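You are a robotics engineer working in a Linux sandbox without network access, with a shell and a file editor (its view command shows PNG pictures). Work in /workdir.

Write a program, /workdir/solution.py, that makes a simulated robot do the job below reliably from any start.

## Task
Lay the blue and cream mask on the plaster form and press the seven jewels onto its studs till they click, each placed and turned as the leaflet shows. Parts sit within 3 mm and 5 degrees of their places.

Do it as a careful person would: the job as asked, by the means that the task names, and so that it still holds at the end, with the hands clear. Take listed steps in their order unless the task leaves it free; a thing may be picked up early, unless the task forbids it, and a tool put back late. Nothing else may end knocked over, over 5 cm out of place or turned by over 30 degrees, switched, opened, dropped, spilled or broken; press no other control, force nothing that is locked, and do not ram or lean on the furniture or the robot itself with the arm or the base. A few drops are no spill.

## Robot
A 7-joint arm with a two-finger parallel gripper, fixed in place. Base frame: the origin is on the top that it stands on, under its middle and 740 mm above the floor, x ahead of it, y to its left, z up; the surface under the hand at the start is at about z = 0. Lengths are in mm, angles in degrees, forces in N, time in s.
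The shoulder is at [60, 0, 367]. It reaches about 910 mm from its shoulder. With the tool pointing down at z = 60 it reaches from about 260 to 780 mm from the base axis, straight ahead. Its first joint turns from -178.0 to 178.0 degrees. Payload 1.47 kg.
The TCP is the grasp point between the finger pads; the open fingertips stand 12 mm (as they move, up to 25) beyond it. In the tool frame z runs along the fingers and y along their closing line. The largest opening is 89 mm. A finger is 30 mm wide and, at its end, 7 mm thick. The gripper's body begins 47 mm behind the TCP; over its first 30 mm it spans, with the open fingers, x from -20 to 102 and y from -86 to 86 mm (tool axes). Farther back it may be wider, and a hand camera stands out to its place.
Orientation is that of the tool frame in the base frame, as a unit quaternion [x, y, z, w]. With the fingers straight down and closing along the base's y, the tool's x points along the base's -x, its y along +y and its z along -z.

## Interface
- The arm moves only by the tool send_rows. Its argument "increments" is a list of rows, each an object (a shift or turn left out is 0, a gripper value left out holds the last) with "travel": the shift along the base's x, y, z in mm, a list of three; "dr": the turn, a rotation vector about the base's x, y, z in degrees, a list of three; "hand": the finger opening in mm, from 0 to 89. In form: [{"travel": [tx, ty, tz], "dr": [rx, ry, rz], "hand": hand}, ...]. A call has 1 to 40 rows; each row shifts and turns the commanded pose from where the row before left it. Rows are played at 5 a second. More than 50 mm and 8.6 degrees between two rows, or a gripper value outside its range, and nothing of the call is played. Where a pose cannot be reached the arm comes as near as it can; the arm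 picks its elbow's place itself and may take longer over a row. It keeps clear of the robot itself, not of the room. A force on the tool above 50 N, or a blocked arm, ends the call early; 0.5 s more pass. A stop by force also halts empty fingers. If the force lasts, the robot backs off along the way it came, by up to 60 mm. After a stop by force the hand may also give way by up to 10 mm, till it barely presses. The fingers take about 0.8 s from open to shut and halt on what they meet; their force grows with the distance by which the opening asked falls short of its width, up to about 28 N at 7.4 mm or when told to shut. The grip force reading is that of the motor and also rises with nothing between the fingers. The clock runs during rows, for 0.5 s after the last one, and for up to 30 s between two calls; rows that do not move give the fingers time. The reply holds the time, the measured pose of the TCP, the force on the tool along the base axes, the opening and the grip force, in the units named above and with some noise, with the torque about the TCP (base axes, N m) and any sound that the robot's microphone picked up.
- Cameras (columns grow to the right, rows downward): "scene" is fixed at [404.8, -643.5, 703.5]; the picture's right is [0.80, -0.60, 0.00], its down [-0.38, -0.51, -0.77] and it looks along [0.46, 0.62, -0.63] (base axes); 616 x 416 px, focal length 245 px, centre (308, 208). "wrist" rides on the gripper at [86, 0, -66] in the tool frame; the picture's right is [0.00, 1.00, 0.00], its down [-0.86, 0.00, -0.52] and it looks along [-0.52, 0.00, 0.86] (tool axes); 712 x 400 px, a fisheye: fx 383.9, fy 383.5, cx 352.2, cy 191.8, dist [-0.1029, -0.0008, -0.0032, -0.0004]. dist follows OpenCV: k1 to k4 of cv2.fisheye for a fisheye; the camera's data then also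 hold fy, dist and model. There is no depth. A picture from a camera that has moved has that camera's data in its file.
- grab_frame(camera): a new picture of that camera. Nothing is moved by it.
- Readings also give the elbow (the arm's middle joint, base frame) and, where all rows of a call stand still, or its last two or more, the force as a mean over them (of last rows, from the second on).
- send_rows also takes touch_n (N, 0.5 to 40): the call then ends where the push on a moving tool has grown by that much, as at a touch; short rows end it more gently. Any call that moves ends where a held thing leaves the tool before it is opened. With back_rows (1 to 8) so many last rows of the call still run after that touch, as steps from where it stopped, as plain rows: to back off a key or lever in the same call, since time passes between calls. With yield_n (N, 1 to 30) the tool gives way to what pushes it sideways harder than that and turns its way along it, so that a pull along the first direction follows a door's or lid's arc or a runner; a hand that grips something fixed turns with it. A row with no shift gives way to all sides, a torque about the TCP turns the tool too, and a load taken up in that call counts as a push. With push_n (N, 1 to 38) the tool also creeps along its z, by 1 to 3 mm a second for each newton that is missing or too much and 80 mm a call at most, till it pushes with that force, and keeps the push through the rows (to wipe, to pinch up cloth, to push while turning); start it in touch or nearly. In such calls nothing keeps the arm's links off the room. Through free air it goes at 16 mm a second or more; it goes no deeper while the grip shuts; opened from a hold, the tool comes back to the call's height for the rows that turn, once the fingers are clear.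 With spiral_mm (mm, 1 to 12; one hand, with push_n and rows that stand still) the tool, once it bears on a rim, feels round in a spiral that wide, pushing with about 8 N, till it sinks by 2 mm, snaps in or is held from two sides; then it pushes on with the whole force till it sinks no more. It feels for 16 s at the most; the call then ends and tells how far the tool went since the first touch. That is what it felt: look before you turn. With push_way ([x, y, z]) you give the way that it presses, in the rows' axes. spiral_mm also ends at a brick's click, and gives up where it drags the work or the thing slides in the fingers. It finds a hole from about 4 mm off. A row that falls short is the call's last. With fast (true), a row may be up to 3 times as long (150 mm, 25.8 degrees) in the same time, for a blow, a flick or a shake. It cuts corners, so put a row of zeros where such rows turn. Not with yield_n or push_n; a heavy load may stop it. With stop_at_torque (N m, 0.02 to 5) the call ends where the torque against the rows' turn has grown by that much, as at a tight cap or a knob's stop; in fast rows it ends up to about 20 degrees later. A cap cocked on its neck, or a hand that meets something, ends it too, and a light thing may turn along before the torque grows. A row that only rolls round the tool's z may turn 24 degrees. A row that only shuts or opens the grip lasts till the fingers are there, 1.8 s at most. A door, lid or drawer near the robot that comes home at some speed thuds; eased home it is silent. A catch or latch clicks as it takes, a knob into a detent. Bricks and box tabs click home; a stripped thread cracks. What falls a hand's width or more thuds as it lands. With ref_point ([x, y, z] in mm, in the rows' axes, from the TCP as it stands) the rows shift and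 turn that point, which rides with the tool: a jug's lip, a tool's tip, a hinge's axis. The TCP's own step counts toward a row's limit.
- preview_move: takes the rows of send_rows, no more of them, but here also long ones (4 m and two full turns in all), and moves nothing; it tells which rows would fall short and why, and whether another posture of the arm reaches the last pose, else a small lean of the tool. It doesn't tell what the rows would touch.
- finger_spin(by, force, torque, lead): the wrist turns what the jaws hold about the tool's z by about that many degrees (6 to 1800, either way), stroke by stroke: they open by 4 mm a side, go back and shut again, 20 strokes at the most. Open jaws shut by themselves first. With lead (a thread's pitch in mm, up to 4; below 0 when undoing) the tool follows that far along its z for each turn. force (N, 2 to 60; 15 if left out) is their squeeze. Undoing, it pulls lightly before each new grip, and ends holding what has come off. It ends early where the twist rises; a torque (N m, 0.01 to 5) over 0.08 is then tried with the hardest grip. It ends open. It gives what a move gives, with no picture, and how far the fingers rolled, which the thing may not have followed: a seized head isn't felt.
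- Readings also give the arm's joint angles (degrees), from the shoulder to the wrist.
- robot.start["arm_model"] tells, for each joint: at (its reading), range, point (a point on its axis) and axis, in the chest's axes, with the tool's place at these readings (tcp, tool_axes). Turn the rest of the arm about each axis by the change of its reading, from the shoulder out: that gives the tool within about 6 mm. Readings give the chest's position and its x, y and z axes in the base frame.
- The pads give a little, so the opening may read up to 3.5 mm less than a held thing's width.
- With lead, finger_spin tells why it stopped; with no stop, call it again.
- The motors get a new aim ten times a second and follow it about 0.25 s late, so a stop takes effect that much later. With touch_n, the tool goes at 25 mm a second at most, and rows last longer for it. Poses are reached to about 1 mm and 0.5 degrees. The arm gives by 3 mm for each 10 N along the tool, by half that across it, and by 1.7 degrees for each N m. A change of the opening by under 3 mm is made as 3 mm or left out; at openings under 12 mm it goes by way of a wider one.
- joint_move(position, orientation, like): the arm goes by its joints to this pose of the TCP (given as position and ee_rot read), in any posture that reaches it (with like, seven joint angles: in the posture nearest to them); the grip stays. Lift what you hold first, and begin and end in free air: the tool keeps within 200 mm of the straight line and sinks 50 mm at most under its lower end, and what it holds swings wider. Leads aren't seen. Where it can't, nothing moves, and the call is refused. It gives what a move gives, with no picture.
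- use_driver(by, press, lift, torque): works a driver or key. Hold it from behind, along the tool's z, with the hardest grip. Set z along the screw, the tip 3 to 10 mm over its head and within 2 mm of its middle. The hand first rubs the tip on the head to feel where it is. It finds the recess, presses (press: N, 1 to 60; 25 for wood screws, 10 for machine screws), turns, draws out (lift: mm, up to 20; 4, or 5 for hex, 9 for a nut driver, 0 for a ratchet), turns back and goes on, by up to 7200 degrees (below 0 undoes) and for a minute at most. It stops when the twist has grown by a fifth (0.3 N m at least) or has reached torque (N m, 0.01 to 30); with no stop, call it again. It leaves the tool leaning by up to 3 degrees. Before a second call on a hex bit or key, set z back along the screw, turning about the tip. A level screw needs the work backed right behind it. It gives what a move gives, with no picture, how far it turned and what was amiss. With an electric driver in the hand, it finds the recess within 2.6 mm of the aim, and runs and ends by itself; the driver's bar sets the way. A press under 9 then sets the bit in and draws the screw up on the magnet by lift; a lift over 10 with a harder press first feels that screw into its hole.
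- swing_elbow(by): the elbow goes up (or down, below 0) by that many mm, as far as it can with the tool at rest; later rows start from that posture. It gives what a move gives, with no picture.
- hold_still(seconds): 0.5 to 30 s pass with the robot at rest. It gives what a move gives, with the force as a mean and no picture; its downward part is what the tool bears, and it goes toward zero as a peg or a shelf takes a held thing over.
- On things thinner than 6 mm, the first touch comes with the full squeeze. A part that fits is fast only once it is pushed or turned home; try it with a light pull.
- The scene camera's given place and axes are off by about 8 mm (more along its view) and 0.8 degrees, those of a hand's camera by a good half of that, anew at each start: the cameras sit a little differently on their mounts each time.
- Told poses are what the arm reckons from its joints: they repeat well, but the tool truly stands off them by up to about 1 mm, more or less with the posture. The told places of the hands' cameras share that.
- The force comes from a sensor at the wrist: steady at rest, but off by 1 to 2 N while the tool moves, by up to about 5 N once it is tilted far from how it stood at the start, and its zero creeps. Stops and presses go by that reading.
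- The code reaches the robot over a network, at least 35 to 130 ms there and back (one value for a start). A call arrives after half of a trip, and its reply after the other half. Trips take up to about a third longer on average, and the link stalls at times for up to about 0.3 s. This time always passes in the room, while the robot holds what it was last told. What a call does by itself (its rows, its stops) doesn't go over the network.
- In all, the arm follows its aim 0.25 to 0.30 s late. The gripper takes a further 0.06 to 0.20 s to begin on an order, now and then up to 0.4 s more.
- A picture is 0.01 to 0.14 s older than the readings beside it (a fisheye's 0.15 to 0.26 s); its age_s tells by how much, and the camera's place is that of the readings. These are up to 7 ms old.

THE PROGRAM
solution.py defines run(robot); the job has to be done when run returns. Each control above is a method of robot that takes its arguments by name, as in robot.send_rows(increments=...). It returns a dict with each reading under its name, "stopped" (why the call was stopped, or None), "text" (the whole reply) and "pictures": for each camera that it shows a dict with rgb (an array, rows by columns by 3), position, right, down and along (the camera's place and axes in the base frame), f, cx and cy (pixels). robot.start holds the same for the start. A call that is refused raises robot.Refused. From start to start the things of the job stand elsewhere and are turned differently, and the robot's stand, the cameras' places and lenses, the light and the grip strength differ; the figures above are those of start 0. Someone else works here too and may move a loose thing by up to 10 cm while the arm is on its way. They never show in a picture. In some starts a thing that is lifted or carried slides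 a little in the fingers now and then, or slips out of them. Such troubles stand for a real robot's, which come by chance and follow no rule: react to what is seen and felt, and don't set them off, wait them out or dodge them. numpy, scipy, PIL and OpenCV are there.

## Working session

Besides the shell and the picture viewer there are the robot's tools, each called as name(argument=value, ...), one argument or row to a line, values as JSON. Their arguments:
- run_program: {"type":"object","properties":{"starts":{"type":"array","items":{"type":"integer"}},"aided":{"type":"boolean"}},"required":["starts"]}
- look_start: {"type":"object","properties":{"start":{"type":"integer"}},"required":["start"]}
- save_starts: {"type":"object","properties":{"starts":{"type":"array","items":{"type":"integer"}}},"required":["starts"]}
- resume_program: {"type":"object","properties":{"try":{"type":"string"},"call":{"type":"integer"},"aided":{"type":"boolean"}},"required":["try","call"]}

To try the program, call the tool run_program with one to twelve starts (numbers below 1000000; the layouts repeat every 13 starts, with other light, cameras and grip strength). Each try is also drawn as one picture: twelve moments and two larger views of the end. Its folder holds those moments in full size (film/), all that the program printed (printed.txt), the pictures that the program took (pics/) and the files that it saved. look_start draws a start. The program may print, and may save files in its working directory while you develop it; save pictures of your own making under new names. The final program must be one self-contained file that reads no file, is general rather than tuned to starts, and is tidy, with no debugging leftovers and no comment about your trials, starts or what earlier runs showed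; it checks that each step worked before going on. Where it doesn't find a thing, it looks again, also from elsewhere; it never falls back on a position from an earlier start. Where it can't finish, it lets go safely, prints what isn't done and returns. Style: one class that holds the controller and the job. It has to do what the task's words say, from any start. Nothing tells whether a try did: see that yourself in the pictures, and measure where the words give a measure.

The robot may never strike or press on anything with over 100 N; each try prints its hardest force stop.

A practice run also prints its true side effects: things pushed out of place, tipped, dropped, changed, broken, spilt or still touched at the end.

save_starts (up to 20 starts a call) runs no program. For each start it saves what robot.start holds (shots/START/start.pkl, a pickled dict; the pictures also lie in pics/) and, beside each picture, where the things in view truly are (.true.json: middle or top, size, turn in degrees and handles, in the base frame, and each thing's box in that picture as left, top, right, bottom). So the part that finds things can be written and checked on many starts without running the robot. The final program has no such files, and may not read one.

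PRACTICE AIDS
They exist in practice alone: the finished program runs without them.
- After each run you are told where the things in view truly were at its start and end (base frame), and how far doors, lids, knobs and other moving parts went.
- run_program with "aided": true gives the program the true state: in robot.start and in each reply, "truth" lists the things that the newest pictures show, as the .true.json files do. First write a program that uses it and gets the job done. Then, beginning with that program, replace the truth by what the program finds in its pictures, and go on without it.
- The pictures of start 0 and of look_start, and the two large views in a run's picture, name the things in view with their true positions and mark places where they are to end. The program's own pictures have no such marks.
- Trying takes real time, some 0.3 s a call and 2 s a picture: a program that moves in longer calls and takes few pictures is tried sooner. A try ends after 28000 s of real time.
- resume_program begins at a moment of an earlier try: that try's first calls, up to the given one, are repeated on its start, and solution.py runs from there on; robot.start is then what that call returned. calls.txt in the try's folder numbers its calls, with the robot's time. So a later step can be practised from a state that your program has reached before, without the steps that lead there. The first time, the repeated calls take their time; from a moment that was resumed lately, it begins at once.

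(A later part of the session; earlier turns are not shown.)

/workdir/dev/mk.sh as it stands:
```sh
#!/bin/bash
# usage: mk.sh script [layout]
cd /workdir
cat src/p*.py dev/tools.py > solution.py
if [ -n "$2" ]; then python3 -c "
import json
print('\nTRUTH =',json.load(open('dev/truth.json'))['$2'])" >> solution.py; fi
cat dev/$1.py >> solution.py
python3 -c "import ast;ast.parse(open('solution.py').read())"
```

```bash
cd /workdir && sed -n 960,1400p solution.py
```

```text
                raise RuntimeError("the board was not found")
            before = self.board
            self.overview = self.cover_board()
            views += self.overview
            self.calibrate(views)
            self.place_board(views)
            if self.calibrated and gap_between(before, self.board)[0] < 120:
                break
        if not self.calibrated:
            raise RuntimeError("the fingers were not found in the hand camera's pictures")
        self.measure_board()

    def measure_board(self, close_views=()):
        views = [*close_views, *self.overview]
        pose, _ = self.fit(views, self.board, board_edges, (12, 6), 30 * LEVEL, "board")
        self.board = levelled(self.fit(views, pose, board_edges, (4, 2), 30 * LEVEL)[0], 0)

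    def cover_board(self):
        spots = place(self.board, np.outer((-290, 0, 290), X))
        if np.linalg.norm(spots[0] - self.tool[:3, 3]) > np.linalg.norm(spots[-1] - self.tool[:3, 3]):
            spots = spots[::-1]
        return [self.overlook(spot) for spot in spots]

    def place_leaflet(self, views):
        """Find the lower edge of the leaflet that stands behind the board."""
        floor = floor_grid(self.board @ frame(origin=(0, 205, 0)), (600, 72), 3)
        layer = (self.layer(views, "pale", floor) - self.layer(views, "wood", floor)) / 2

        def stencil(x, y):
            return [np.where((np.abs(x) < LEAFLET_HALF) & (y > 0), 1, -1) * (np.abs(y) < 24) * (np.abs(x) < 250)]

        pose, score = best_spot([layer], floor, stencil, 255, azimuth(self.board[:3, 0]) + np.arange(-12, 12.1, 1))
        self.leaflet = SimpleNamespace(pose=pose, half=LEAFLET_HALF + 5)
        if score < 9000:
            self.leaflet = SimpleNamespace(pose=self.board @ frame(origin=(0, 155, 0)), half=400)

    def work_floor(self, height, cell, centre, half):
        """A level grid round a pose, and which of its points are not on the leaflet."""
        floor = floor_grid(centre, half, cell) + height * Z
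        x, y, _ = np.moveaxis(place(inverse(self.leaflet.pose), floor), -1, 0)
        return floor, (y < -0.4 * height) | (np.abs(x) > self.leaflet.half + 10 + y)

    def spot_form(self, views):
        floor, free = self.work_floor(BOARD_TOP + 25, 4, self.board, np.add(SEARCHED, 30))

        def stencil(x, y):
            outside = np.maximum(np.abs(x) - FORM_HALF[0], np.abs(y) - FORM_HALF[1])
            return [np.where(outside < 0, 1, -1) * (outside < 20)]

        layer = np.where(free, self.layer(views, "pale", floor), -1)
        pose, score = best_spot([layer], floor, stencil, 140, np.arange(0, 180, 4))
        return shifted(pose, -25 * Z) if score > 14000 else None

    def brow_side(self, views, pose):
        """The form's pose turned so that its eyes, which sit below its middle, show their walls."""
        angles = np.radians(np.arange(0, 360, 10))
        ring = np.c_[19 * np.cos(angles), 8 * np.sin(angles) * np.abs(np.sin(angles)) ** 0.6]
        x, y = (FORM_EYE + ring @ turn(Z, EYE_SLANT)[:2, :2].T).T
        x, y = np.r_[x, -x], np.r_[y, y]
        rings = np.c_[x, y, FORM_TOP + arch(x) + 4]
        both, shade = [pose, pose @ frame(turn(Z, 180))], np.zeros(2)
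        for view in views:
            rough = ndimage.gaussian_gradient_magnitude(np.log(view.rgb.mean(-1) + 5), 1.8)
            shade += [sample(rough, self.project(view, place(way, rings))).mean() for way in both]
        return both[np.argmax(shade)]

    def measure_form(self, views, pose):
        """Fit the form to the pictures from a rough guess; false if it is not there."""
        pose, _ = self.fit(views[:1], pose, form_edges, (30, 15), LEVEL, "pale")
        pose, _ = self.fit(views, pose, form_edges, (30, 14, 6), LOOSE, "pale")
        pose, agreement = self.fit(views, pose, form_edges, (4, 2, 2))
        if agreement > 0.55:
            self.form = self.brow_side(views, pose)
        return agreement > 0.55

    def spot_mask(self, views):
        """Roughly where the mask lies."""
        floor, free = self.work_floor(BOARD_TOP + 27, 3, self.board, np.add(SEARCHED, 90))
        layers = [np.maximum(self.layer(views, name, floor), 0) * free for name in ("blue", "pale")]

        def stencil(x, y):
            brow, band, chin = (mask_line(index, x) for index in range(3))
            blue, cream = (y < brow) & (y > band), (y < band) & (y > chin)
            near = (np.abs(x) < 105) & (np.abs(y) < 55)
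            return [np.where(blue & (np.abs(x) < 92), 1, -0.5 * near), 0.2 * (cream - 1.0 * blue) * (np.abs(x) < 92)]

        pose, score = best_spot(layers, floor, stencil, 120, np.arange(0, 360, 5))
        return shifted(pose, -27 * Z) if score > 600 else None

    def mask_guesses(self, views, near):
        """Rough poses, the likeliest first, of a mask that lies anyhow near a point."""
        points = lattice(*[np.arange(-180, 181, 6)] * 2, np.arange(10, 130, 6)) + near * [1, 1, 0]
        votes = place(inverse(self.leaflet.pose), points)[:, 1] < 0.3 * points[:, 2] - 5
        for view in views:
            band = cv2.GaussianBlur(np.maximum(self.evidence(view, "blue")[..., 1], 0), (0, 0), 4)
            votes = votes * sample(band, self.project(view, points))
        votes *= votes > 0.2 * votes.max()
        if not votes.any():
            return
        coarse, fine = mask_skin(6.0), mask_skin(3.0)
        band = coarse[0][coarse[2] == 1].mean(0)
        yaw, lean, tilt = lattice(np.arange(0, 360, 15), np.arange(0, 360, 30), np.arange(5, 90, 18)).T
        rotations = turn(Z, lean) @ turn(X, tilt) @ turn(Z, yaw - lean)
        poses = frame(rotations, votes @ points / votes.sum() - rotations @ band)
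        fits, chance = [], np.random.default_rng(0)
        for tries in np.array_split(poses, 12):
            for spread in (16, 16, 12, 9, 6, 4, 3):
                pose = tries[np.argmax(self.likeness(views, "blue", tries, coarse)[0])]
                tries = nudged(pose, np.vstack([np.zeros(6), chance.normal(0, spread, (150, 6))]), band)
            step, cost = least_cost(lambda steps: -self.likeness(views, "blue", nudged(pose, steps, band), fine)[0],
                                    np.array([1, 1, 1, 1.5, 1.5, 1]), 1.5)
            fits.append((cost, nudged(pose, step, band)))
        yield from (pose for _, pose in sorted(fits, key=lambda fit: fit[0])[:3])

    def measure_mask(self, views, pose, firm=LOOSE, squeeze=1.0):
        """The mask's pose fitted to the pictures from a guess within a few mm, or None."""
        def edges(eye):
            points, onward, contrast = mask_edges(eye)
            sights = points[:, None] + unit(eye - points)[:, None] * np.arange(0, 40, 3)[:, None]
            bare = np.ones(len(points), bool)
            for boss, kind in self.set.items():
                bare &= jewel_distance(sights - BOSSES[boss], kind).min(1) > 1.5
            return (points + (squeeze - 1) * (points[:, 1:2] - CHEEK[1]) * Y)[bare], onward[bare], contrast[bare]

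        fits = []
        for reaches in ((5,), (20, 12, 8, 5)):
            start = self.fit(views, pose, edges, reaches, np.maximum(firm, 2 * LEVEL))[0]
            fits.append(self.fit(views, start, edges, (3, 2), firm))
        pose, agreement = max(fits, key=lambda fit: fit[1])
        return pose if agreement > 0.45 else None

    def survey(self):
        """Find the board and the leaflet, and roughly everything that lies there."""
        self.spread(WIDE_OPEN)
        self.find_board()
        self.place_leaflet(self.overview)
        self.form, self.mask = self.spot_form(self.overview), self.spot_mask(self.overview)
        self.loose = self.spot_jewels(self.overview, self.board, SEARCHED)
        self.find_form()

    def look_round(self, attempt):
        """New pictures of the whole board, from other places at each attempt."""
        if attempt == 0:
            self.overview = self.cover_board()
        else:
            side, along = lattice((-1, 1), np.linspace(-360, 360, 3 + attempt)).T
            spots = np.c_[side * along, side * (50 + 55 * attempt) - 25 * attempt, 0 * side]
            views = [self.look(spot, 330, 0) for spot in place(self.board, spots)]
            self.overview = [view for view in views if view is not None] or self.overview
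        return self.overview

    def find_form(self):
        for attempt in range(4):
            if self.form is not None:
                views = self.views_of(place(self.form, 30 * Z), 230, 60, 4)
                if len(views) > 1 and self.measure_form(views, self.form):
                    return
            self.form = self.spot_form(self.look_round(attempt))
        raise RuntimeError("the plaster form was not found")

    def find_mask(self):
        """Measure the mask from close by; look for it anew if it is not where it was."""
        self.spread(WIDE_OPEN)
        searches = 0
        for _ in range(8):
            guess = self.mask
            if guess is not None:
                views = self.views_of(place(guess, 25 * Z), 200, 60, 3)
                starts = chain([guess], self.mask_guesses(views, guess[:3, 3])) if views else ()
                self.mask = first(self.measure_mask(views, start) for start in starts)
                if self.mask is not None and gap_between(self.mask, guess)[0] < 40:
                    return views
            if self.mask is None and searches < 4:
                self.mask, searches = self.spot_mask(self.look_round(searches)), searches + 1
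        raise RuntimeError("the mask was not found")

    # ------------------------------------------------------------------ finding the jewels

    def evidence(self, view, kind):
        """For and against each pixel being that jewel's cup and stone, or the mask's cream, blue and gold."""
        if (kind, "evidence") not in view.colours:
            main, gold = self.colour(view, kind), self.colour(view, "gold")
            if kind == "blue":
                main = main + sum(self.colour(view, name) for name in set(self.set.values()) - {"orange"})
                votes = [0.3 * self.colour(view, "pale") - main - self.colour(view, "board"), 2 * main + gold - 1,
                         cv2.GaussianBlur(2 * gold, (0, 0), 3)]
            else:
                other = sum(self.colour(view, name) for name in TINTS if name not in (kind, "gold", "orange", "pale"))
                other[ndimage.binary_fill_holes(main > 0.5) & (main < 0.5)] = 0
                votes = [gold + 0.4 * self.colour(view, "orange") - other,
                         main + 0.3 * gold * (kind == "orange") - other]
            view.colours[kind, "evidence"] = np.dstack(votes) * view.seen[..., None]
        return view.colours[kind, "evidence"]

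    def likeness(self, views, kind, poses, skin):
        """The area, in square mm a view, that speaks for the thing at each pose; and all its area."""
        middles, areas, paint = skin
        points, areas, total, whole = place(poses, middles), areas @ np.swapaxes(poses[:, :3, :3], 1, 2), 0, 0
        for view in views:
            sight = self.eye(view) - points
            span = np.linalg.norm(sight, axis=-1)
            facing = np.maximum((areas * sight).sum(-1), 0) * span.mean() ** 2 / span ** 3
            votes = sample(self.evidence(view, kind), self.project(view, points))[:, np.arange(len(paint)), paint]
            total, whole = total + (facing * votes).sum(1), whole + facing.sum(1)
        return total / len(views), whole / len(views)

    def fit_jewel(self, views, kind, pose, firm=LOOSE, level=None, spacing=0.8):
        """The jewel's best pose near a guess, the area that speaks for it and that area's share."""
        skin, corners = jewel_skin(kind, spacing), jewel_corners(kind)

        def costs_of(steps):
            poses = nudged(pose, steps, JEWEL_MIDDLE)
            costs = 30 * np.sum((steps * firm) ** 2, 1) - self.likeness(views, kind, poses, skin)[0]
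            return costs if level is None else costs + 4 * (place(poses, corners)[..., 2].min(1) - level) ** 2

        step, cost = least_cost(costs_of, 1 / np.hypot(np.repeat([1, 1 / 6], 3), firm), 0.3 * spacing)
        pose = nudged(pose, step, JEWEL_MIDDLE)
        area, whole = self.likeness(views, kind, pose[None], skin)
        return SimpleNamespace(kind=kind, pose=pose, level=level, score=-cost, share=area[0] / whole[0], doubt=1.0)

    def trace_rim(self, view, kind, pose):
        """An upright jewel's pose refined by its gold rim, if the view looks down on it."""
        if unit(place(inverse(pose), self.eye(view)))[2] < 0.9:
            return pose
        yellow = cv2.GaussianBlur(view.rgb[..., :2].min(-1) - view.rgb[..., 2], (0, 0), 0.6)
        rim = finer(outline(kind), 0.5)

        def moved(step):
            return pose @ frame(turn(Z, 4 * step[2]), [*step[:2], 0])

        def cost(step):
            rings = rim + outward(rim) * (np.array([-1, 0, 1]) + step[3] - RIM_INSET)[:, None, None]
            pixels = self.project(view, place(moved(step), rings @ [X, Y] + RIM_HEIGHT * Z))
            return ndimage.map_coordinates(yellow, pixels.T[::-1], order=1).mean(0) @ [0.3, -1, 0.7]

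        start = np.vstack([np.zeros(4), 0.4 * np.eye(4)])
        step = minimize(cost, start[0], method="Nelder-Mead",
                        options={"initial_simplex": start, "xatol": 0.01, "fatol": 0.01}).x
        return moved(step) if np.abs(step).max() < 2 else pose

    def blocks(self):
        """The form and the mask as arched blocks: their poses, their half sizes and their heights."""
        if self.laid:
            return [(self.form, FORM_HALF, FORM_TOP + JEWEL_HEIGHT + 6)]
        blocks = (self.form, FORM_HALF, FORM_TOP), (self.mask, np.add(MASK_HALF, 3), MASK_TOP + 6)
        return [block for block in blocks if block[0] is not None]

    def in_sight(self, view, points):
        """Which points on the floor are hidden neither by the form nor by the mask."""
        clear = True
        for pose, half, top in self.blocks():
            eye, local = place(inverse(pose), self.eye(view))[:2], place(inverse(pose), points)[..., :2]
            shade = sample(self.covered(view, [place(pose, arched_block(half, top))]), self.project(view, points))
            clear &= (shade == 0) | ((local * np.sign(eye) > half) & (np.abs(eye) > half)).any(-1)
        return clear

    def jewel_tint(self, view):
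        """How much each pixel shows a loose jewel: with the glints on its stone, without the mask's trim."""
        gold, stones = self.colour(view, "gold"), sum(self.colour(view, kind) for kind in SAME_AFTER)
        tint = np.maximum(gold + stones, ndimage.binary_fill_holes(gold + stones > 0.5) * self.colour(view, "pale"))
        if not self.laid:
            return tint
        collar = (BOSS_RADIUS + 1) * turn(Z, np.arange(0, 360, 30)) @ X
        bosses = self.covered(view, [place(self.mask, boss + np.vstack([collar, collar - 3 * Z])) for boss in BOSSES])
        jewels = self.covered(view, [place(self.seat(boss), 1.1 * jewel_corners(kind))
                                     for boss, kind in self.set.items()])
        size = 1 + 2 * int(3 * view.focus[0] / np.linalg.norm(self.eye(view) - place(self.mask, BOSSES[0])))
        stray = cv2.morphologyEx((stones + gold * (1 - bosses)) * (1 - jewels), cv2.MORPH_OPEN,
                                 cv2.getStructuringElement(cv2.MORPH_ELLIPSE, (size, size)))
        return np.where(self.covered(view, [place(self.form, arched_block(FORM_HALF, FORM_TOP + 20))]), stray, tint)

    def spots_on(self, views, surface, shown):
        """Small patches of jewel colour on a grid of 2 mm, of which each view shows a part."""
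        def mapped(images):
            return self.from_above(views, images, surface, shown)

        tint = mapped([self.jewel_tint(view) for view in views])
        stones = {kind: cv2.blur(mapped([self.colour(view, kind) for view in views]), (7, 7)) for kind in SAME_AFTER}
        near, round_it = cv2.GaussianBlur(tint, (0, 0), 2.2), cv2.GaussianBlur(tint, (0, 0), 10)
        peaks = (near == cv2.dilate(near, np.ones((15, 15)))) & (near > 0.3) & (near > 2.2 * round_it)
        spots = []
        for peak in zip(*np.nonzero(peaks)):
            kind = max(stones, key=lambda name: stones[name][peak])
            spots.append(SimpleNamespace(kind=kind if stones[kind][peak] > 0.25 else None, doubt=ROUGH,
                                         pose=frame(origin=surface[peak] - 4 * Z)))
        return spots

    def spot_jewels(self, views, centre, half):
        """Jewels that are not yet known: on and round the board, or loose on the laid mask."""
        floor, free = self.work_floor(13, 2, centre, half)
        spots = self.spots_on(views, floor, [free & self.in_sight(view, floor) for view in views])
        if self.laid:
            x, y = np.meshgrid(*(np.arange(-reach, reach + 1, 2) for reach in FORM_HALF))
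            spots += self.spots_on(views, place(self.form, np.dstack([x, y, FORM_TOP + arch(x) + 11])), repeat(True))
        return [spot for spot in spots
                if all(np.linalg.norm((spot.pose - other.pose)[:2, 3]) > 16 for other in self.loose)]

    def on_form(self, point):
        return self.laid and np.all(np.abs(place(inverse(self.form), point)[:2]) < FORM_HALF + 1)

    def jewel_near(self, views, spot, reach):
        """The middle of the jewel that the views show nearest to a spot."""
        steps = np.arange(-reach, reach + 1, 1.5)
        points = lattice(steps, steps, np.arange(-8, 9, 2)) + [*spot[:2], spot[2] if self.on_form(spot) else 11]
        votes = np.exp(-0.5 * np.sum((points - spot)[:, :2] ** 2, 1) / reach ** 2)
        for view in views:
            blur = 6 * view.focus[0] / np.linalg.norm(self.eye(view) - spot)
            votes *= sample(cv2.GaussianBlur(self.jewel_tint(view), (0, 0), blur), self.project(view, points)) + 0.02
        return points[np.argmax(votes)]

    def identify(self, views, middle):
        """The jewel round a point: of which kind it is and how it rests on the board, the table or the mask."""
        guesses, sight = [], np.mean([unit(self.eye(view) - middle) for view in views], 0)
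        outside = self.off_board(middle)
        levels = [None] if self.on_form(middle) else [0.0] * int(outside > -10) + [BOARD_TOP] * int(outside < 8)
        for kind, period in SAME_AFTER.items():
            lean, tilt, spin = lattice(np.arange(0, 360, 30), (0, 35, 90, 130, 180), np.arange(0, period or 1, 30)).T
            keep = (tilt % 180 > 0) | (lean == 0)
            rotations, tilt = (turn(Z, lean) @ turn(X, tilt) @ turn(Z, spin))[keep], tilt[keep]
            poses = frame(rotations, middle - rotations @ JEWEL_MIDDLE)
            lowest = place(poses, jewel_corners(kind))[..., 2].min(1)
            for level in levels:
                resting = poses if level is None else shifted(poses, np.outer(level - lowest, sight / sight[2]))
                areas = self.likeness(views, kind, resting, jewel_skin(kind, 2.5))[0]
                for angle in np.unique(tilt):
                    best = np.argmax(np.where(tilt == angle, areas, -np.inf))
                    guesses.append((areas[best], kind, resting[best], level))
        fits = [self.fit_jewel(views, kind, pose, LOOSE, level, 1.8)
                for _, kind, pose, level in sorted(guesses, key=lambda guess: -guess[0])[:8]]
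        best = max(fits, key=lambda fit: fit.score)
        return self.fit_jewel(views, best.kind, best.pose, LOOSE, best.level)

    def study(self, spot):
        """Replace a roughly known jewel by a measured one, or drop it if none is there."""
        middle, jewel = place(spot.pose, JEWEL_MIDDLE), None
        views = self.views_of(middle, 165, 10, 1)
        self.forget(spot)
        near = self.spot_jewels(views, spot.pose, (70, 70)) if views else []
        if near:
            spot = min(near, key=lambda other: np.linalg.norm(other.pose[:3, 3] - middle))
            middle = place(spot.pose, JEWEL_MIDDLE)
            self.loose.append(spot)
            views = self.views_of(middle, 165, 10, 3, views)
            self.forget(spot)
            if abs(self.off_board(middle)) < 25:
                self.measure_board(views)
            jewel = self.identify(views, self.jewel_near(views, middle, 12))
        if jewel is not None and jewel.share > 0.27:
            if stands(jewel):
                pose = self.fit_jewel(views, jewel.kind, levelled(jewel.pose, jewel.level), 10 * LEVEL).pose
                jewel.pose = self.trace_rim(views[0], jewel.kind, pose)
            self.loose.append(jewel)

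    def forget(self, jewel):
        self.loose = [other for other in self.loose if other is not jewel]

    def study_all(self):
        while any(jewel.doubt == ROUGH for jewel in self.loose):
            self.study(min((jewel for jewel in self.loose if jewel.doubt == ROUGH),
                           key=lambda jewel: np.linalg.norm(jewel.pose[:3, 3] - self.tool[:3, 3])))

    def find_jewel(self, kind):
        """A stray jewel on the mask, else a loose one of that kind, else one whose stone is hidden."""
        for attempt in range(4):
            self.study_all()
            found = ([jewel for jewel in self.loose if jewel.level is None]
                     or [jewel for jewel in self.loose if jewel.kind == kind]
                     or [jewel for jewel in self.loose if tilt_of(jewel.pose) > 110])
            if found:
                return min(found, key=lambda jewel: tilt_of(jewel.pose))
            if attempt < 3:
                self.loose += self.spot_jewels(self.look_round(attempt), self.board, np.add(SEARCHED, 70 * attempt))
        raise RuntimeError(f"no {kind} jewel was found")

    # ------------------------------------------------------------------ taking and leaving

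    def back_off(self, way=HOVER):
        """Draw the hand back along its fingers."""
        self.glide(self.tool @ frame(origin=-way * Z), 10.0)

    def hover(self, grasp, opening):
        """Stand off a grasp with the fingers at that opening; false if that place was not reached."""
        self.spread(min(opening, self.opening))
        if self.travel(grasp @ frame(origin=-HOVER * Z), HOVER * grasp[:3, 2], 90) is None:
            return False
        if abs(opening - self.opening) > 2:
            self.grip(opening)
        return True

    def holds(self, hold):
        return hold.least < self.opening < hold.most

    def bring(self, hold, goals, drop):
        """Carry what is held to that far above one of the goals; gives the goal, or None if it is not there."""
        over = self.travel(shifted(goals, drop * Z), -drop * Z) if self.holds(hold) else None
        return shifted(over, -drop * Z) if over is not None and self.holds(hold) else None

    def take(self, grasp, hold):
        """Go in to a grasp and shut; true if a thing of the right width is held."""
        self.glide(grasp @ frame(origin=-22 * Z), 10.0)
        if self.glide(grasp, 4.0, touch_n=7):
            self.settle_at(grasp)
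        elif gap_between(self.tool, grasp)[0] < 2.5:
            self.back_off(1.0)
        if gap_between(self.tool, grasp)[0] < 3.5:
            self.grip(hold.shut)
            if self.holds(hold):
                return True
            self.grip(hold.wide)
        self.back_off()
        return False

    def release(self, opening):
        self.grip(opening)
        self.load = None
        self.back_off()

    # ------------------------------------------------------------------ the mask

    def mask_seat(self):
        return self.form @ frame(origin=MASK_SEAT)

    def mask_lies_home(self):
        return np.linalg.norm(place(self.mask, BOSSES) - place(self.mask_seat(), BOSSES), axis=1).max() < 3.2

    def take_mask(self, grasp, hold):
        """Take the mask by a grasp in its own frame; its pose in the tool's frame, or None."""
        if not self.hover(self.mask @ grasp, hold.wide):
            return None
        seen = self.measure_mask([self.snap()], self.mask, 20 * LEVEL)
        if seen is None or gap_between(seen, self.mask)[0] > 6 or not self.take(seen @ grasp, hold):
            return None
        return inverse(self.tool) @ seen

    def mask_within_reach(self, grasps, hold, spare=2.0):
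        return self.room_to_reach(grasps, (hold.wide, hold.width), spare, ["mask"]) > 0

    def letting_go_heights(self, cheeks):
        """For each grasp, the least height over the mask's seat where the hand has room; 0 if none."""
        heights = np.arange(1.0, 15.0)
        ends = (self.mask_seat() @ frame(origin=heights[:, None] * Z))[:, None] @ cheeks
```

```bash
cd /workdir && sed -n 1400,1918p solution.py
```

```text
        ends = (self.mask_seat() @ frame(origin=heights[:, None] * Z))[:, None] @ cheeks
        free = self.mask_within_reach(ends.reshape(-1, 4, 4), CHEEK_HOLD, 1.5).reshape(len(heights), -1)
        return heights[free.argmax(0)] * free.any(0)

    def towing_tracks(self, cheeks):
        """Runs of mask poses, the shortest first, that slide it to where a cheek can be gripped and level it."""
        corners, body, flat = mask_corners(), mask_skin(6.0)[0], levelled(self.mask, self.mask[2, 3])
        tilt = turn_vector(flat[:3, :3] @ self.mask[:3, :3].T)
        for span, bearing in lattice(np.arange(0, 181, 15), np.arange(0, 360, 20)):
            shifts = np.linspace(0, span, 7)[:, None] * (turn(Z, bearing) @ X)
            sliding = shifted(self.mask, shifts)
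            sink = self.height_over_floor(place(flat, corners) + shifts[-1])
            levelling = nudged(sliding[-1], np.outer(np.linspace(0.25, 1, 4), np.r_[0, 0, -sink, tilt]))
            track = np.vstack([sliding, levelling])
            points = place(track, np.vstack([corners, body]))
            heights = self.height_over_floor(place(sliding, corners))
            room = self.distance(np.maximum(points, [-np.inf, -np.inf, BOARD_TOP + 5]), ["mask"]).min(1)
            if (room.min() >= min(room[0] - 1, 2) and room[-1] >= 2 and heights.min() > min(heights[0], 0) - 3
                    and self.mask_within_reach(track[-1] @ cheeks, CHEEK_HOLD, 8.0).any()):
                yield track

    def settling_track(self):
        """Mask poses that draw a mask perched on the form over its seat, and then down onto it."""
        seat = self.mask_seat()
        off = inverse(seat) @ self.mask
        over = frame(turn(Z, -azimuth(off[:3, 0])) @ off[:3, :3], (off[2, 3] + 1) * Z)
        return np.array([self.mask, seat @ over, seat])

    def tow_mask(self, tracks, skip):
        """Draw the mask along one of the tracks by a bare stud; false if there is no way."""
        studs = stud_grasps([boss for boss in range(len(BOSSES)) if boss not in self.set])
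        studs = studs[self.mask_within_reach(self.mask @ studs, STUD_HOLD, 1.0)]
        for track in tracks if len(studs) else ():
            free = studs[[self.mask_within_reach(track @ stud, STUD_HOLD, 1.0).all() for stud in studs]]
            if len(free):
                start, end = track[0] @ free, track[-1] @ free
                pull = np.abs(np.sum(start[:, :2, 1] * (end - start)[:, :2, 3], 1))
                order = np.argsort(np.abs(free[:, 0, 3]) / 200 - pull / (pull.max() + 0.1))
                held = self.take_mask(free[order[2 * skip % len(free)]], STUD_HOLD)
                if held is not None:
                    self.play(self.rows_through(track[1:] @ inverse(held), 4.0, 3.0), touch_n=8)
                    self.mask = self.tool @ held
                    self.release(STUD_HOLD.wide)
                return True
        return False

    def carry_mask(self, grasp, height):
        """Take the mask and let it go that high over its seat; put it back if the form has gone."""
        held, form_is_there = self.take_mask(grasp, CHEEK_HOLD), True
        if held is None:
            return
        lay, self.mask, self.load = self.tool, None, place(held, mask_corners())
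        self.glide(shifted(self.tool, 25 * Z), 6.0)
        over = shifted(self.mask_seat(), 26 * Z)
        arrived = self.bring(CHEEK_HOLD, self.mask_seat() @ inverse(held), 26) is not None
        if arrived:
            view = self.snap()
            seen = self.measure_mask([view], self.tool @ held, np.full(6, 0.5), min(self.opening / CHEEK_FREE, 1))
            held = held if seen is None else inverse(self.tool) @ seen
            form_is_there = self.fit([view], self.form, form_edges, (8, 4, 2), 20 * LEVEL)[1] > 0.25
        if arrived and form_is_there:
            self.glide(over @ inverse(held), 5.0)
            self.settle_at(over @ inverse(held))
            self.glide(self.mask_seat() @ frame(origin=height * Z) @ inverse(held), 3.0, touch_n=5)
        elif self.bring(CHEEK_HOLD, lay, 25) is not None:
            self.glide(lay, 4.0, touch_n=5)
        self.mask = self.tool @ held if self.holds(CHEEK_HOLD) else levelled(self.tool @ held, BOARD_TOP + MASK_SEAT[2])
        self.release(CHEEK_HOLD.wide)
        if gap_between(self.mask, self.mask_seat())[0] < 20:
            self.mask = self.mask_seat()
        if not form_is_there:
            self.find_form()

    def move_mask(self, skip):
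        """Bring the mask to the form by a cheek; if no cheek can be gripped, tow it home or clear."""
        cheeks = cheek_grasps()
        heights = self.letting_go_heights(cheeks)
        usable = np.flatnonzero((heights > 0) & self.mask_within_reach(self.mask @ cheeks, CHEEK_HOLD))
        if len(usable):
            self.carry_mask(cheeks[usable[skip % len(usable)]], heights[usable[skip % len(usable)]])
            return
        perched = np.all(np.less(gap_between(self.mask, self.mask_seat()), 25))
        if not self.tow_mask([self.settling_track()] if perched else self.towing_tracks(cheeks[heights > 0]), skip):
            raise RuntimeError("the mask cannot be reached")

    def follow_form(self, views):
        """Measure the form anew in pictures of the mask that lies on it."""
        fits = [self.fit(views, guess, form_edges, (8, 4, 2, 2), LEVEL)
                for guess in (self.mask @ frame(origin=-MASK_SEAT), self.form)]
        pose, agreement = max(fits, key=lambda fit: fit[1])
        if agreement > 0.5:
            self.form = pose

    def lay_mask(self):
        """See to it that the mask lies home on the form; gives the pictures that show it there."""
        for attempt in range(10):
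            views = self.find_mask()
            if self.mask[2, 3] > BOARD_TOP + 6:
                self.follow_form(views)
            self.laid = self.mask_lies_home()
            if self.laid:
                return views
            self.move_mask(attempt // 2)
        raise RuntimeError("the mask does not lie home on the form")

    # ------------------------------------------------------------------ standing a jewel up

    def come_over(self, jewel, grasp, opening):
        """Stand off a tool pose in a jewel's frame; the jewel's pose as seen from there, or None."""
        if not self.hover(jewel.pose @ grasp, opening):
            return None
        view = self.snap()
        steep = unit(self.eye(view) - jewel.pose[:3, 3])[2] > 0.6
        firm = np.r_[(0.01, 0.01, 10) if steep else np.full(3, 0.25), np.full(3, 10 if stands(jewel) else 0.2)]
        seen = self.fit_jewel([view], jewel.kind, jewel.pose, firm)
        return seen.pose if seen.share > 0.12 and gap_between(seen.pose, jewel.pose)[0] < 4 else None

    def take_jewel(self, jewel, grasp, hold):
        """Take a jewel by a grasp in its own frame; what is held, with its pose in the tool's frame, or None."""
        seen = self.come_over(jewel, grasp, hold.wide)
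        if seen is None or not self.take(seen @ grasp, hold):
            jewel.doubt, self.misses = ROUGH, self.misses + 1
            return None
        self.misses = 0
        self.forget(jewel)
        pose = inverse(self.tool) @ seen
        pose[1, 3] = inverse(grasp)[1, 3]
        self.load = place(pose, jewel_corners(jewel.kind)[::3])
        return SimpleNamespace(kind=jewel.kind, pose=pose, hold=hold)

    def lose_sight_of(self, kind, pose):
        """Note a jewel that was let go about there, to be looked for."""
        self.load = None
        self.loose.append(SimpleNamespace(kind=kind, pose=frame(origin=[*pose[:2, 3], BOARD_TOP]), doubt=ROUGH))

    def plan_righting(self, jewel, skip):
        """The grasp, and its hold, from which a swing of the hand best stands the jewel up, or None."""
        headings, widths, middles, skews = pinches(jewel.kind)
        way, pitch, aside, depth = lattice(np.flatnonzero(skews < 16), np.arange(-176, 180, 8),
                                           np.arange(-12, 13, 3), (-1, 0.5, 2, 3.5, 5, 7)).T
        way = way.astype(int)
        grasps = pinch_poses(hand_turn(headings[way], pitch), np.c_[middles[way], 0 * pitch + CUP_MIDDLE],
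                             widths[way], aside, depth)
        wall = np.linspace(-0.9, 0.9, 5)[:, None, None] * CUP_MIDDLE * grasps[:, 2, :3]
        cover = np.minimum(depth - wall[..., 2], 15 - np.abs(aside + wall[..., 0])).max(0)
        at_edge = np.array([[0], [1]])
        swing = np.clip(pitch - at_edge * np.sign(pitch) * TIPS_OFF, *SWING)
        poses, left, lean = jewel.pose @ grasps, np.abs(pitch - swing), np.radians(swing)
        fall = (depth * np.cos(lean) + (15 - aside * np.sign(lean)) * np.abs(np.sin(lean))
                - np.interp(left, (0, 40), (2.5, 7)) - at_edge * BOARD_TOP)
        below = np.max(-np.sign(pitch)[:, None] * (turn(Z, headings)[:, :2, 0] @ outline(jewel.kind).T)[way], 1)
        cost = ((letting_go_cost(left, fall, at_edge) + at_edge * (below - 9) / 6).min(0) + (180 - tilt_of(poses)) / 60
                + skews[way] / 6 + widths[way] / 10 + np.maximum(7 - cover, 0) / 1.2 + np.abs(poses[:, 2, 1]) * 3
                + np.abs(aside) / 30)
        corners = place(poses, lattice((-15, 15), (-12, 12), (fingertip(18),)))
        order = np.argsort(cost)
        order = order[((poses[:, 2, 2] < -0.45) & (corners[..., 2].min(1) > (jewel.level or 0) + 1) & (cover > 2)
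                       & (np.abs(poses[:, 2, 1]) < (0.25 if tilt_of(jewel.pose) > 60 else 1)))[order]]
        found = []
        for batch in np.array_split(order, len(order) // 150 + 1):
            for width in np.unique(np.round(widths[way[batch]] / 3) * 3):
                some = batch[np.round(widths[way[batch]] / 3) * 3 == width]
                found += list(some[self.room_to_reach(poses[some], (width + JEWEL_PLAY, width), 1.2, [jewel]) > 0])
            if len(found) > skip:
                break
        if not found:
            return None
        best = sorted(found, key=lambda index: cost[index])[min(skip, len(found) - 1)]
        return grasps[best], jewel_hold(widths[way[best]], 3.5)

    def plan_lifting(self, jewel, skip):
        """Any grasp, and its hold, that gets a jewel out of a tight place, or None."""
        heading, dip, aside, depth, play = lattice(np.arange(0, 360, 15), (0, -20, 20, -40, 40), np.arange(-12, 13, 4),
                                                   (2, 3.5, 5, 7), (10, 6)).T
        rotations = hand_turn(heading, dip)
        widths, near, far = pinched(place(jewel.pose, jewel_corners(jewel.kind)), rotations[:, :, 1], 3)
        across = np.abs(np.einsum("nij,ni->jn", rotations, near - far))
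        skews = np.degrees(np.arctan2(np.hypot(across[0], across[2]), across[1]))
        cover = np.minimum(depth - across[2] / 2, 15 - np.abs(aside) - across[0] / 2)
        poses = pinch_poses(rotations, (near + far) / 2, widths, aside, depth)

        def has_room(index):
            openings = widths[index] + play[index], widths[index]
            return (self.clearance(poses[index], openings[0], [jewel]) > 0.5
                    and self.room_to_reach(poses[[index]], openings, 0.5, [jewel])[0] > 0)

        order = np.argsort(skews / 4 - np.minimum(cover, 5) + np.abs(dip) / 20 - play / 4)
        room = np.concatenate([self.clearance(batch, 20, [jewel]) for batch in np.array_split(poses, 30)])
        order = order[((skews < 25) & (cover > 0.5) & (room > -4))[order]]
        found = list(islice(filter(has_room, order), skip + 1))
        if not found:
            return None
        return inverse(jewel.pose) @ poses[found[-1]], jewel_hold(widths[found[-1]], 5.0, play[found[-1]])

    def roomiest(self, spots):
        """Those of the spots with most room for the hand and in easiest reach, the best first."""
        spokes = turn(Z, np.arange(0, 360, 15)) @ X
        rings = spots[:, None, None] + np.arange(10, 91, 10)[:, None, None] * spokes + 8 * Z
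        blocked = (self.distance(rings) < 4) | (self.distance(rings + 70 * Z) < 4)
        room = 10 * np.cumprod(~blocked.any(-1), 1).sum(1)
        span = np.linalg.norm((spots - SHOULDER)[:, :2], axis=1)
        way = np.linalg.norm(spots - self.tool[:3, 3], axis=1)
        joints, fine = self.postures(frame(hand_turn(azimuth(spots - SHOULDER)), spots + (HOVER + 25) * Z))
        cramped = np.maximum(70 - self.arm_clearance(joints) * fine, 0)
        tried = sum(np.linalg.norm(spots - spot, axis=1) < 60 for spot in self.awkward)
        order = np.argsort(0.3 * np.maximum(np.abs(span - 480) - 80, 0) + 0.04 * way + cramped + 60 * tried - room)
        return order[room[order] >= 30]

    def poses_over_board(self, held, upright):
        """Tool poses, with their costs, that hold a jewel nearly upright over free places of the board."""
        dips = np.clip(upright, *SWING) - np.sign(upright) * np.array([0, 6, 12, 20, 30, 45])
        spots = place(self.board, lattice(np.arange(-360, 361, 20), np.arange(-90, 91, 20), (BOARD_TOP,)))
        spots = spots[self.roomiest(spots)[:60:3]]
        rank, side, dip = lattice(np.arange(len(spots)), np.arange(-150, 151, 30), dips).T
        spots = spots[rank.astype(int)]
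        poses = frame(hand_turn(azimuth(spots - SHOULDER) + side, dip))
        poses, fall = self.lowered(shifted(poses, spots - place(poses @ held.pose, JEWEL_MIDDLE)), held)
        return poses, letting_go_cost(tilt_of(poses @ held.pose), fall, False) + rank / 8 + np.abs(side) / 240

    def poses_over_edge(self, held, upright):
        """Tool poses, with their costs, from which a jewel on its side tips off the board's edge, socket first."""
        dips = np.clip(upright - np.sign(upright) * TIPS_OFF, *SWING) - np.sign(upright) * np.array([0, 6, 14])
        rim = board_rim(20)
        rim = rim[np.max(BOARD_HALF - np.abs(rim[:, :2]), 1) > 25]
        spots = place(self.board, rim)
        inward = -np.trunc(rim[:, :2] / BOARD_HALF * 1.001) @ self.board[:3, :2].T
        order = self.roomiest(spots)
        rank, dip = lattice(np.arange(len(order)), dips).T
        choice = order[rank.astype(int)]
        poses = frame(hand_turn(azimuth(inward[choice]) - azimuth(hand_turn(0, dip) @ held.pose[:3, 2]), dip))
        middles = spots[choice] - OVERHANG * inward[choice]
        poses, fall = self.lowered(shifted(poses, middles - place(poses @ held.pose, JEWEL_MIDDLE)), held)
        return poses, letting_go_cost(tilt_of(poses @ held.pose), fall, True) + rank / 40

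    def lowered(self, poses, held):
        """The poses lowered till the jewel or the hand nearly touches, and how far the jewel would fall."""
        points, room = hand_shape(held.hold.width)
        jewel = self.height_over_floor(place(poses @ held.pose, jewel_skin(held.kind, 1.5)[0]), FRINGE + 0.3)
        way = np.minimum(jewel, self.height_over_floor(place(poses, points), room + 1.3))
        return shifted(poses, -way[:, None] * Z), jewel - way

    def plan_letting_go(self, held):
        """Tool poses, the best first, where the held jewel can be let go low so that it ends upright."""
        upright = np.degrees(np.arctan2(-held.pose[0, 2], -held.pose[2, 2]))
        choices = self.poses_over_board(held, upright), self.poses_over_edge(held, upright)
        poses, costs = map(np.concatenate, zip(*choices))
        for batch in np.array_split(poses[np.argsort(costs)], 12):
            yield from batch[self.room_to_reach(batch, (held.hold.wide, held.hold.width), 0.5) > 0]

    def put_down(self, held):
        """Let the held jewel go at a free place."""
        goal = self.bring(held.hold, np.reshape(list(islice(self.plan_letting_go(held), 0, 120, 4)), (-1, 4, 4)), 25)
        if self.holds(held.hold):
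            if goal is None:
                raise RuntimeError(f"there is no room to put the {held.kind} jewel down")
            on_board = inverse(self.board) @ goal
            self.measure_board([self.snap()])
            if self.glide(self.board @ on_board, 4.0, touch_n=6):
                self.settle_at(self.board @ on_board)
        self.lose_sight_of(held.kind, self.tool @ held.pose)
        self.release(held.hold.wide)

    def plan_toppling(self, jewel):
        """Tool poses along which the shut fingers tip a jewel over toward its socket, or None."""
        ahead, middle = -unit(jewel.pose[:3, 2] * [1, 1, 0]), place(jewel.pose, JEWEL_MIDDLE)
        corners = place(jewel.pose, jewel_corners(jewel.kind))
        foot = np.r_[middle[:2], jewel.level] + (np.min((corners - middle) @ ahead) - FINGER) * ahead
        track = foot + TOPPLING @ [ahead, (corners[:, 2].max() - jewel.level) * Z]
        for aside, side in lattice((0, -7, 7), (90, 270)):
            poses = frame(hand_turn(azimuth(ahead) + side), track) @ frame(origin=(aside, 0, -fingertip(0)))
            if np.all(self.room_to_reach(poses, (0,), 1.0, [jewel]) > 0):
                return poses
        return None

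    def topple(self, jewel, poses):
        """Push a jewel that lies on its side over."""
        seen = self.come_over(jewel, inverse(jewel.pose) @ poses[0], 0.0)
        if seen is not None:
            poses = shifted(poses, place(seen, JEWEL_MIDDLE) - place(jewel.pose, JEWEL_MIDDLE))
            self.glide(poses[0] @ frame(origin=-15 * Z), 10.0)
            if self.glide(poses[0], 4.0, touch_n=5):
                self.settle_at(poses[0])
                self.play(self.rows_through(poses[1:], 2.0), touch_n=6)
            self.back_off()
        self.forget(jewel)
        self.lose_sight_of(jewel.kind, jewel.pose)

    def stand_up(self, jewel):
        """Take a jewel that is tipped or hard to reach and put it down in the open, or push it over."""
        grip = self.plan_righting(jewel, 4 * (self.misses // 2))
        push = self.plan_toppling(jewel) if 60 < tilt_of(jewel.pose) < 160 and jewel.level is not None else None
        if grip is None and push is None:
            grip = self.plan_lifting(jewel, 4 * (self.misses // 2))
        if push is not None and (grip is None or self.misses % 3 == 2):
            self.topple(jewel, push)
            self.misses += 1
        elif grip is not None:
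            held = self.take_jewel(jewel, *grip)
            if held is not None:
                self.glide(shifted(self.tool, 25 * Z), 6.0)
                self.put_down(held)
        else:
            jewel.doubt = ROUGH

    # ------------------------------------------------------------------ setting a jewel

    def plan_setting(self, jewel, boss):
        """A grasp from above that suits both the jewel's place and its stud's, or None."""
        headings, widths, middles, skews = pinches(jewel.kind)
        square = np.flatnonzero((skews < 2) & (widths < widths.min() + 0.5) & (headings % 15 == 0))
        way, aside, height = lattice(square, (0, -3, 3, -6, 6, -9, 9), (2.5, 3.3, 4.2)).T
        way, width = way.astype(int), widths[square].mean()
        grasps = pinch_poses(hand_turn(headings[way]), np.c_[middles[way], height], widths[way], aside, 0.0)
        taking = self.room_to_reach(jewel.pose @ grasps, (width + JEWEL_PLAY, width), 1.5, [jewel])
        setting = self.room_to_reach(self.mask @ frame(origin=BOSSES[boss]) @ grasps, (width + STUD_PLAY, width), -1.5)
        spin = wrapped(headings[way][None, :] - headings[way][:, None])
        alike = ((spin % (SAME_AFTER[jewel.kind] or 15) == 0) & (aside[:, None] == aside) & (height[:, None] == height))
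        inward = [np.abs(wrapped(azimuth(poses[:, :3, 0]) - azimuth(poses[:, :3, 3] - SHOULDER))) / 300
                  for poses in (jewel.pose @ grasps, self.mask @ grasps)]
        merit = ((np.minimum(taking - height, 0) - inward[0])[:, None]
                 + 2 * np.minimum(setting, 2) - inward[1] - np.abs(aside) / 4 - 0.7 * height)
        best = np.unravel_index(np.argmax(np.where(alike, merit, -np.inf)), merit.shape)
        if not alike[best] or not np.isfinite(merit[best]):
            return None
        return SimpleNamespace(grasp=grasps[best[0]], hold=jewel_hold(width, 1.6), spin=frame(turn(Z, -spin[best])))

    def slide(self, earlier, later, held):
        """How far, in mm across the line of sight, the held jewel has moved between two pictures."""
        inside = self.covered(earlier, [place(earlier.tool @ held.pose, jewel_corners(held.kind))])
        pixels = np.argwhere(cv2.erode(inside, np.ones((5, 5))) * earlier.seen > 0)[:, ::-1]
        shifts = lattice(np.arange(-3, 4), np.arange(-20, 21))
        before = sample(tint_slopes(earlier.rgb), pixels)
        after = sample(tint_slopes(later.rgb), pixels + shifts[:, None])
        alike = (before * after).sum((1, 2)) / np.linalg.norm(after, axis=(1, 2))
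        span = np.linalg.norm(place(held.pose, JEWEL_MIDDLE) - LENS)
        return np.linalg.norm(shifts[np.argmax(alike)]) * span / earlier.focus[0]

    def short_of(self, home):
        """How far the tool, along its fingers, is short of a pose."""
        return -(inverse(home) @ self.tool)[2, 3]

    def press(self, home, forces):
        """Come down toward a tool pose and press ever harder till the click comes; then ease off."""
        start, self.clicked, steps = home @ frame(origin=-(STUD_HEIGHT + 2.5) * Z), False, []
        if not self.glide(start, 3.0, touch_n=7):
            return
        self.settle_at(start)
        way = home @ frame(origin=-PROUD * Z), shifted(home, self.sway) @ frame(origin=2 * Z)
        self.play(self.rows_through(way, 1.0), touch_n=5)
        for force in forces:
            self.play([{}] * 8, push_n=force, yield_n=1)
            steps.append(force)
            if self.clicked or self.short_of(home) < -GIVE:
                break
        for force in (*steps[-2::-1], 3):
            self.play([{}] * 5, push_n=force, yield_n=1)
        if -GIVE < self.short_of(home) < -PROUDEST:
            # A form that overhangs the board has tipped: let it back gently, and follow it in the next press.
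            self.sway = (self.tool - home)[:3, 3]
            self.glide(home @ frame(origin=-PROUD / 2 * Z), 1.0)

    def feel_for_stud(self, home):
        """Rub a jewel that has met the top of its stud round in a small circle till it drops on."""
        dropped = min(self.short_of(home) - 0.8, PROUDEST)
        for pose in shifted(self.tool, 1.4 * turn(Z, np.arange(0, 361, 60)) @ X):
            self.play(self.rows_through([pose], 0.7) + [{}], push_n=6)
            if self.short_of(home) < dropped:
                break
        self.play([{}] * 5, push_n=3, yield_n=1)

    def seat(self, boss):
        return self.mask @ frame(origin=BOSSES[boss])

    def mount_jewel(self, held, boss, grasp):
        """Carry a jewel to its stud and leave it there; else put it down. True if it is on the stud."""
        taken, self.sway = self.snap(), 0 * Z
        self.glide(shifted(self.tool, 25 * Z), 6.0)
        if self.bring(held.hold, self.seat(boss) @ grasp, 14) is not None:
            view = self.snap()
            seat = self.seat_in(view, boss)
            if seat is not None and self.slide(taken, view, held) < 1.2:
                self.press(seat @ grasp, SEATING)
                if PROUDEST < self.short_of(seat @ grasp) < STUD_HEIGHT + 0.5:
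                    self.feel_for_stud(seat @ grasp)
                if self.short_of(seat @ grasp) < PERCHED:
                    self.set[boss] = held.kind
                    self.release(held.hold.width + STUD_PLAY)
                    return True
        if self.holds(held.hold):
            self.back_off(25)
            self.put_down(held)
        else:
            self.lose_sight_of(held.kind, self.tool @ held.pose)
        return False

    def seen_on_stud(self, view, boss, seat):
        """The pose of the jewel that sits about at a seat; None if it is not there."""
        seen = self.fit_jewel([view], self.set[boss], seat, np.array([0.1, 0.1, 10, 10, 10, 0.02]))
        return seen.pose if seen.share > 0.17 else None

    def seat_in(self, view, boss):
        """A jewel's seat as a picture shows it, or None if the mask is not about where it was."""
        mask = None if view is None else self.measure_mask([view], self.mask, 20 * LEVEL)
        return None if mask is None or gap_between(mask, self.mask)[0] > 8 else mask @ frame(origin=BOSSES[boss])

    def check_fit(self, boss):
        """Measure from close above how far, in mm and degrees, a jewel is off; gives its seat if it is on its stud."""
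        self.spread(WIDE_OPEN)
        view, kind = self.look(self.seat(boss)[:3, 3], 150), self.set[boss]
        seat = self.seat_in(view, boss)
        if seat is None:
            return None
        seat = seat @ frame(origin=(0 if self.clicked else PROUD) * Z)
        seen = self.seen_on_stud(view, boss, seat)
        if seen is None:
            return None
        off = inverse(seat) @ self.trace_rim(view, kind, seen)
        self.misfits[boss] = np.linalg.norm(off[:3, 3]), azimuth(off[:3, 0]) * bool(SAME_AFTER[kind])
        return seat if self.misfits[boss][0] < TOLERANCE[0] else None

    def true_up(self, boss, grasp, hold):
        """Turn a jewel that is still loose on its stud till it lies as in the leaflet; false if it is not on."""
        hold = hold._replace(wide=hold.width + STUD_PLAY)
        for turns_left in (3, 2, 1, 0):
            seat = self.check_fit(boss)
            if seat is None or self.clicked or abs(self.misfits[boss][1]) < 1.7 or not turns_left:
                return seat is not None
            seen = seat @ frame(turn(Z, self.misfits[boss][1]))
            if self.hover(seen @ grasp, hold.wide) and self.take(seen @ grasp, hold):
                self.glide(seat @ inverse(seen) @ self.tool)
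                self.release(hold.wide)

    def click_home(self, boss, grasp):
        """Press on a jewel's stone with the shut fingers."""
        on_stone = frame(grasp[:3, :3], (JEWEL_HEIGHT + fingertip(0)) * Z)
        seat = self.seat_in(self.snap(), boss) if self.hover(self.seat(boss) @ on_stone, 0.0) else None
        if seat is not None:
            self.press(seat @ on_stone, CLICKING)
            self.back_off()

    def fasten(self, boss, grasp, hold):
        """Make a jewel fast on its stud; one that will not click counts as a stray."""
        for tries_left in (2, 1, 0):
            if self.true_up(boss, grasp, hold) and not self.clicked:
                self.click_home(boss, grasp)
            if not self.clicked and not tries_left:
                del self.set[boss]
            self.inspect()
            if self.clicked or boss not in self.set:
                return

    def inspect(self):
        """Check the mask and the jewels on and beside it; a jewel that is gone is to be set again."""
        views = self.lay_mask()
        for boss in list(self.set):
            if all(self.seen_on_stud(view, boss, self.seat(boss)) is None for view in views):
                self.lose_sight_of(self.set.pop(boss), self.seat(boss))
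        self.loose += self.spot_jewels(views, self.form, (130, 90))

    def set_jewel(self, kind, boss):
        """Do the next thing that brings a jewel of that kind onto its stud."""
        jewel = self.find_jewel(kind)
        ready = jewel.kind == kind and stands(jewel) and self.misses % 4 < 2
        plan = self.plan_setting(jewel, boss) if ready else None
        if plan is None:
            self.awkward += [jewel.pose[:3, 3]] if stands(jewel) else []
            self.stand_up(jewel)
            return
        held = self.take_jewel(jewel, plan.grasp, plan.hold)
        if held is not None:
            grasp = inverse(held.pose @ plan.spin)
            if self.mount_jewel(held, boss, grasp):
                self.fasten(boss, grasp, held.hold)
            else:
                self.inspect()

    # ------------------------------------------------------------------ the job

    def work(self):
        self.survey()
        self.study_all()
        self.lay_mask()
        attempts = [0] * len(BOSSES)
        while len(self.set) < len(LEAFLET):
            kind, boss = next(step for step in LEAFLET if step[1] not in self.set)
            if attempts[boss] == 20:
                raise RuntimeError(f"the next {kind} jewel could not be brought onto its stud")
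            self.set_jewel(kind, boss)
            attempts[boss] += 1

    def withdraw(self):
        """Set down whatever is still held and take the hand well clear of the work."""
        if self.load is not None:
            self.glide(shifted(self.tool, -self.tool[2, 3] * Z), 5.0, touch_n=4)
            self.release(min(self.opening + JEWEL_PLAY, WIDE_OPEN))
        self.glide(shifted(self.tool, max(180 - self.tool[2, 3], 0) * Z))

    def faults(self):
        """What is not as the leaflet shows it."""
        faults = [] if self.laid else ["the mask is not on the form"]
        for kind, boss in LEAFLET:
            if boss not in self.set:
                faults.append(f"stud {boss + 1} lacks its {kind} jewel")
            elif np.any(np.abs(self.misfits.get(boss, (0, 0))) > TOLERANCE):
                faults.append(f"the {kind} jewel on stud {boss + 1} sits askew")
        return faults

    def run(self):
        try:
            self.work()
        except Exception as trouble:
            print(f"Stopped: {trouble}.")
        self.withdraw()
        faults = self.faults()
        print(f"Not done: {'; '.join(faults)}." if faults else "Done: the mask is on the form with all seven jewels.")


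def run(robot):
    MaskJeweller(robot).run()
```

```bash
cd /workdir && cp solution.py dev/final_054.py && cat dev/tools.py && sed -n 80,140p dev/full.py && dev/mk.sh full && wc -l solution.py
```

```text
import pickle, json, time
from copy import deepcopy
np.set_printoptions(suppress=True, linewidth=170, precision=2)


class Dev(MaskJeweller):
    def __init__(s, robot):
        s.log = []; s.known = {}; s.tag = ''; s.things = []
        super().__init__(robot)

    def note(s, reply):
        if reply.get('truth'): s.learn(reply['truth'])
        return super().note(reply)

    def learn(s, truth):
        things = truth['things'] if isinstance(truth, dict) else truth
        s.things = things

    def shot(s, name):
        s.note(s.robot.hold_still(seconds=0.5))
        o = s.robot.grab_frame(camera='wrist')
        if o.get('truth'): s.learn(o['truth'])
        s.log.append(dict(name=name, pic=o['pictures']['wrist'], truth=o.get('truth'), tool=s.tool, opening=s.opening))

    def view_of(s, shot):
        if s.log is not None:
            s.log.append(dict(name=s.tag, pic=shot, tool=s.tool, opening=s.opening, truth=s.things, t=s.reply['time'], joints=s.joints, state=deepcopy({k: getattr(s, k) for k in ('camera', 'calibrated', 'white', 'board', 'form', 'mask', 'leaflet', 'loose', 'set')})))
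        return super().view_of(shot)

    def find(s, word):
        return [t for t in s.things if word in t['name']]

    def say(s, tag):
        r = s.reply
        print(tag, 't', r['time'], 'pos', r['position'], 'F', r['contact_force'], 'T', r['ft_torque'], 'w', r['gripper_width'], r['gripper_force'],
              'stop', r['stopped'], {k: v for k, v in r.items() if 'sound' in k or 'hear' in k})

    def view(s, target, heading, dip, dist):
        R = hand_turn(heading, dip)
        return frame(R, np.asarray(target, float) - R @ (LENS + SIGHT * dist))

    def save(s):
        pickle.dump(s.log, open('log.pkl', 'wb'))

    def load_truth(s, T):
        for t in T:
            if 'board' in t['name']: s.board = frame(turn(Z, t['yaw']), [*t['centre'][:2], 0])
            if 'leaflet' in t['name']: s.leaflet = SimpleNamespace(pose=frame(turn(Z, t['yaw']), [*t['centre'][:2], 0]) @ frame(origin=[0, -96, 0]), half=210)
            if 'form' in t['name']: s.form = frame(turn(Z, t['yaw']), [*t['centre'][:2], 9.3])
            if 'mask' in t['name']: s.mask = frame(turn(Z, t['yaw']), [*t['centre'][:2], 9.3])
            if t['name'].endswith('jewel'):
                k = t['name'].split()[0]; p = frame(turn(Z, t['yaw']), [*t['centre'][:2], t['foot_top_z'][0] + .3])
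                if k == 'red': p = p @ frame(np.eye(3), [0, -4.5, 0])
                s.loose.append(SimpleNamespace(kind=k, pose=p, doubt=1, tilt=t['tilt']))
def _press(s, home, forces, *a):
    s.marks = []; s.home = home
    out = MaskJeweller.press(s, home, forces, *a)
    _say('[%d] press' % s.calls, 'top' if len(forces) > 2 else 'seat', s.clicked, ' '.join(s.marks), '->', (inverse(home) @ s.tool)[:3, 3].round(1), turn_vector((inverse(home) @ s.tool)[:3, :3]).round(1))
    s.home = None
    return out
Dev.press = _press
def _sits(s, boss):
    m = [t for t in s.things if 'mask' in t['name']]
    T = [t for t in s.things if t['name'].endswith('jewel') and np.linalg.norm(t['centre'] - s.seat(boss)[:3, 3]) < 14]
    if not m or not T: return '?'
    return '{%d t%d z%d}' % (wrapped(T[0]['yaw'] - m[0]['yaw'], SAME_AFTER[T[0]['name'].split()[0]] or 1), T[0]['tilt'], T[0]['foot_top_z'][0])
_trace('check_fit', lambda s, o, b: 'misfit %d: %.1f/%.1f %s' % (b, *s.misfits[b], _sits(s, b)) if o is not None else 'NONE')

class Counted:
    def __init__(c, robot, s): c.robot, c.s = robot, s
    def __getattr__(c, name):
        f = getattr(c.robot, name)
        if name in ('start', 'Refused'): return f
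        def call(**k):
            c.s.calls += 1
            try: r = f(**k)
            except c.robot.Refused as e: _say('[%d] REFUSED' % c.s.calls, name, str(e)[:150]); c.s.calls -= 1; raise
            if getattr(c.s, 'home', None) is not None and name == 'send_rows' and ('push_n' in k or 'touch_n' in k):
                c.s.marks.append('%s:%.1f%s' % (k.get('push_n', 't'), place(inverse(c.s.home), r['position'])[2], '!' if r.get('heard') else ''))
            if r.get('heard'):
                c.s.click_force = k.get('push_n')
                if r['heard'] != 'snap': _say('[%d] HEARD' % c.s.calls, r['heard'])
            return r
        return call


def run(robot):
    s = Dev(robot); s.calls = 0; s.click_force = None; s.robot = Counted(robot, s)
    try:
        s.run()
    finally:
        s.save()
_trace('feel_for_stud', lambda s, o, h: '%.1f' % s.short_of(h))
2088 solution.py
```

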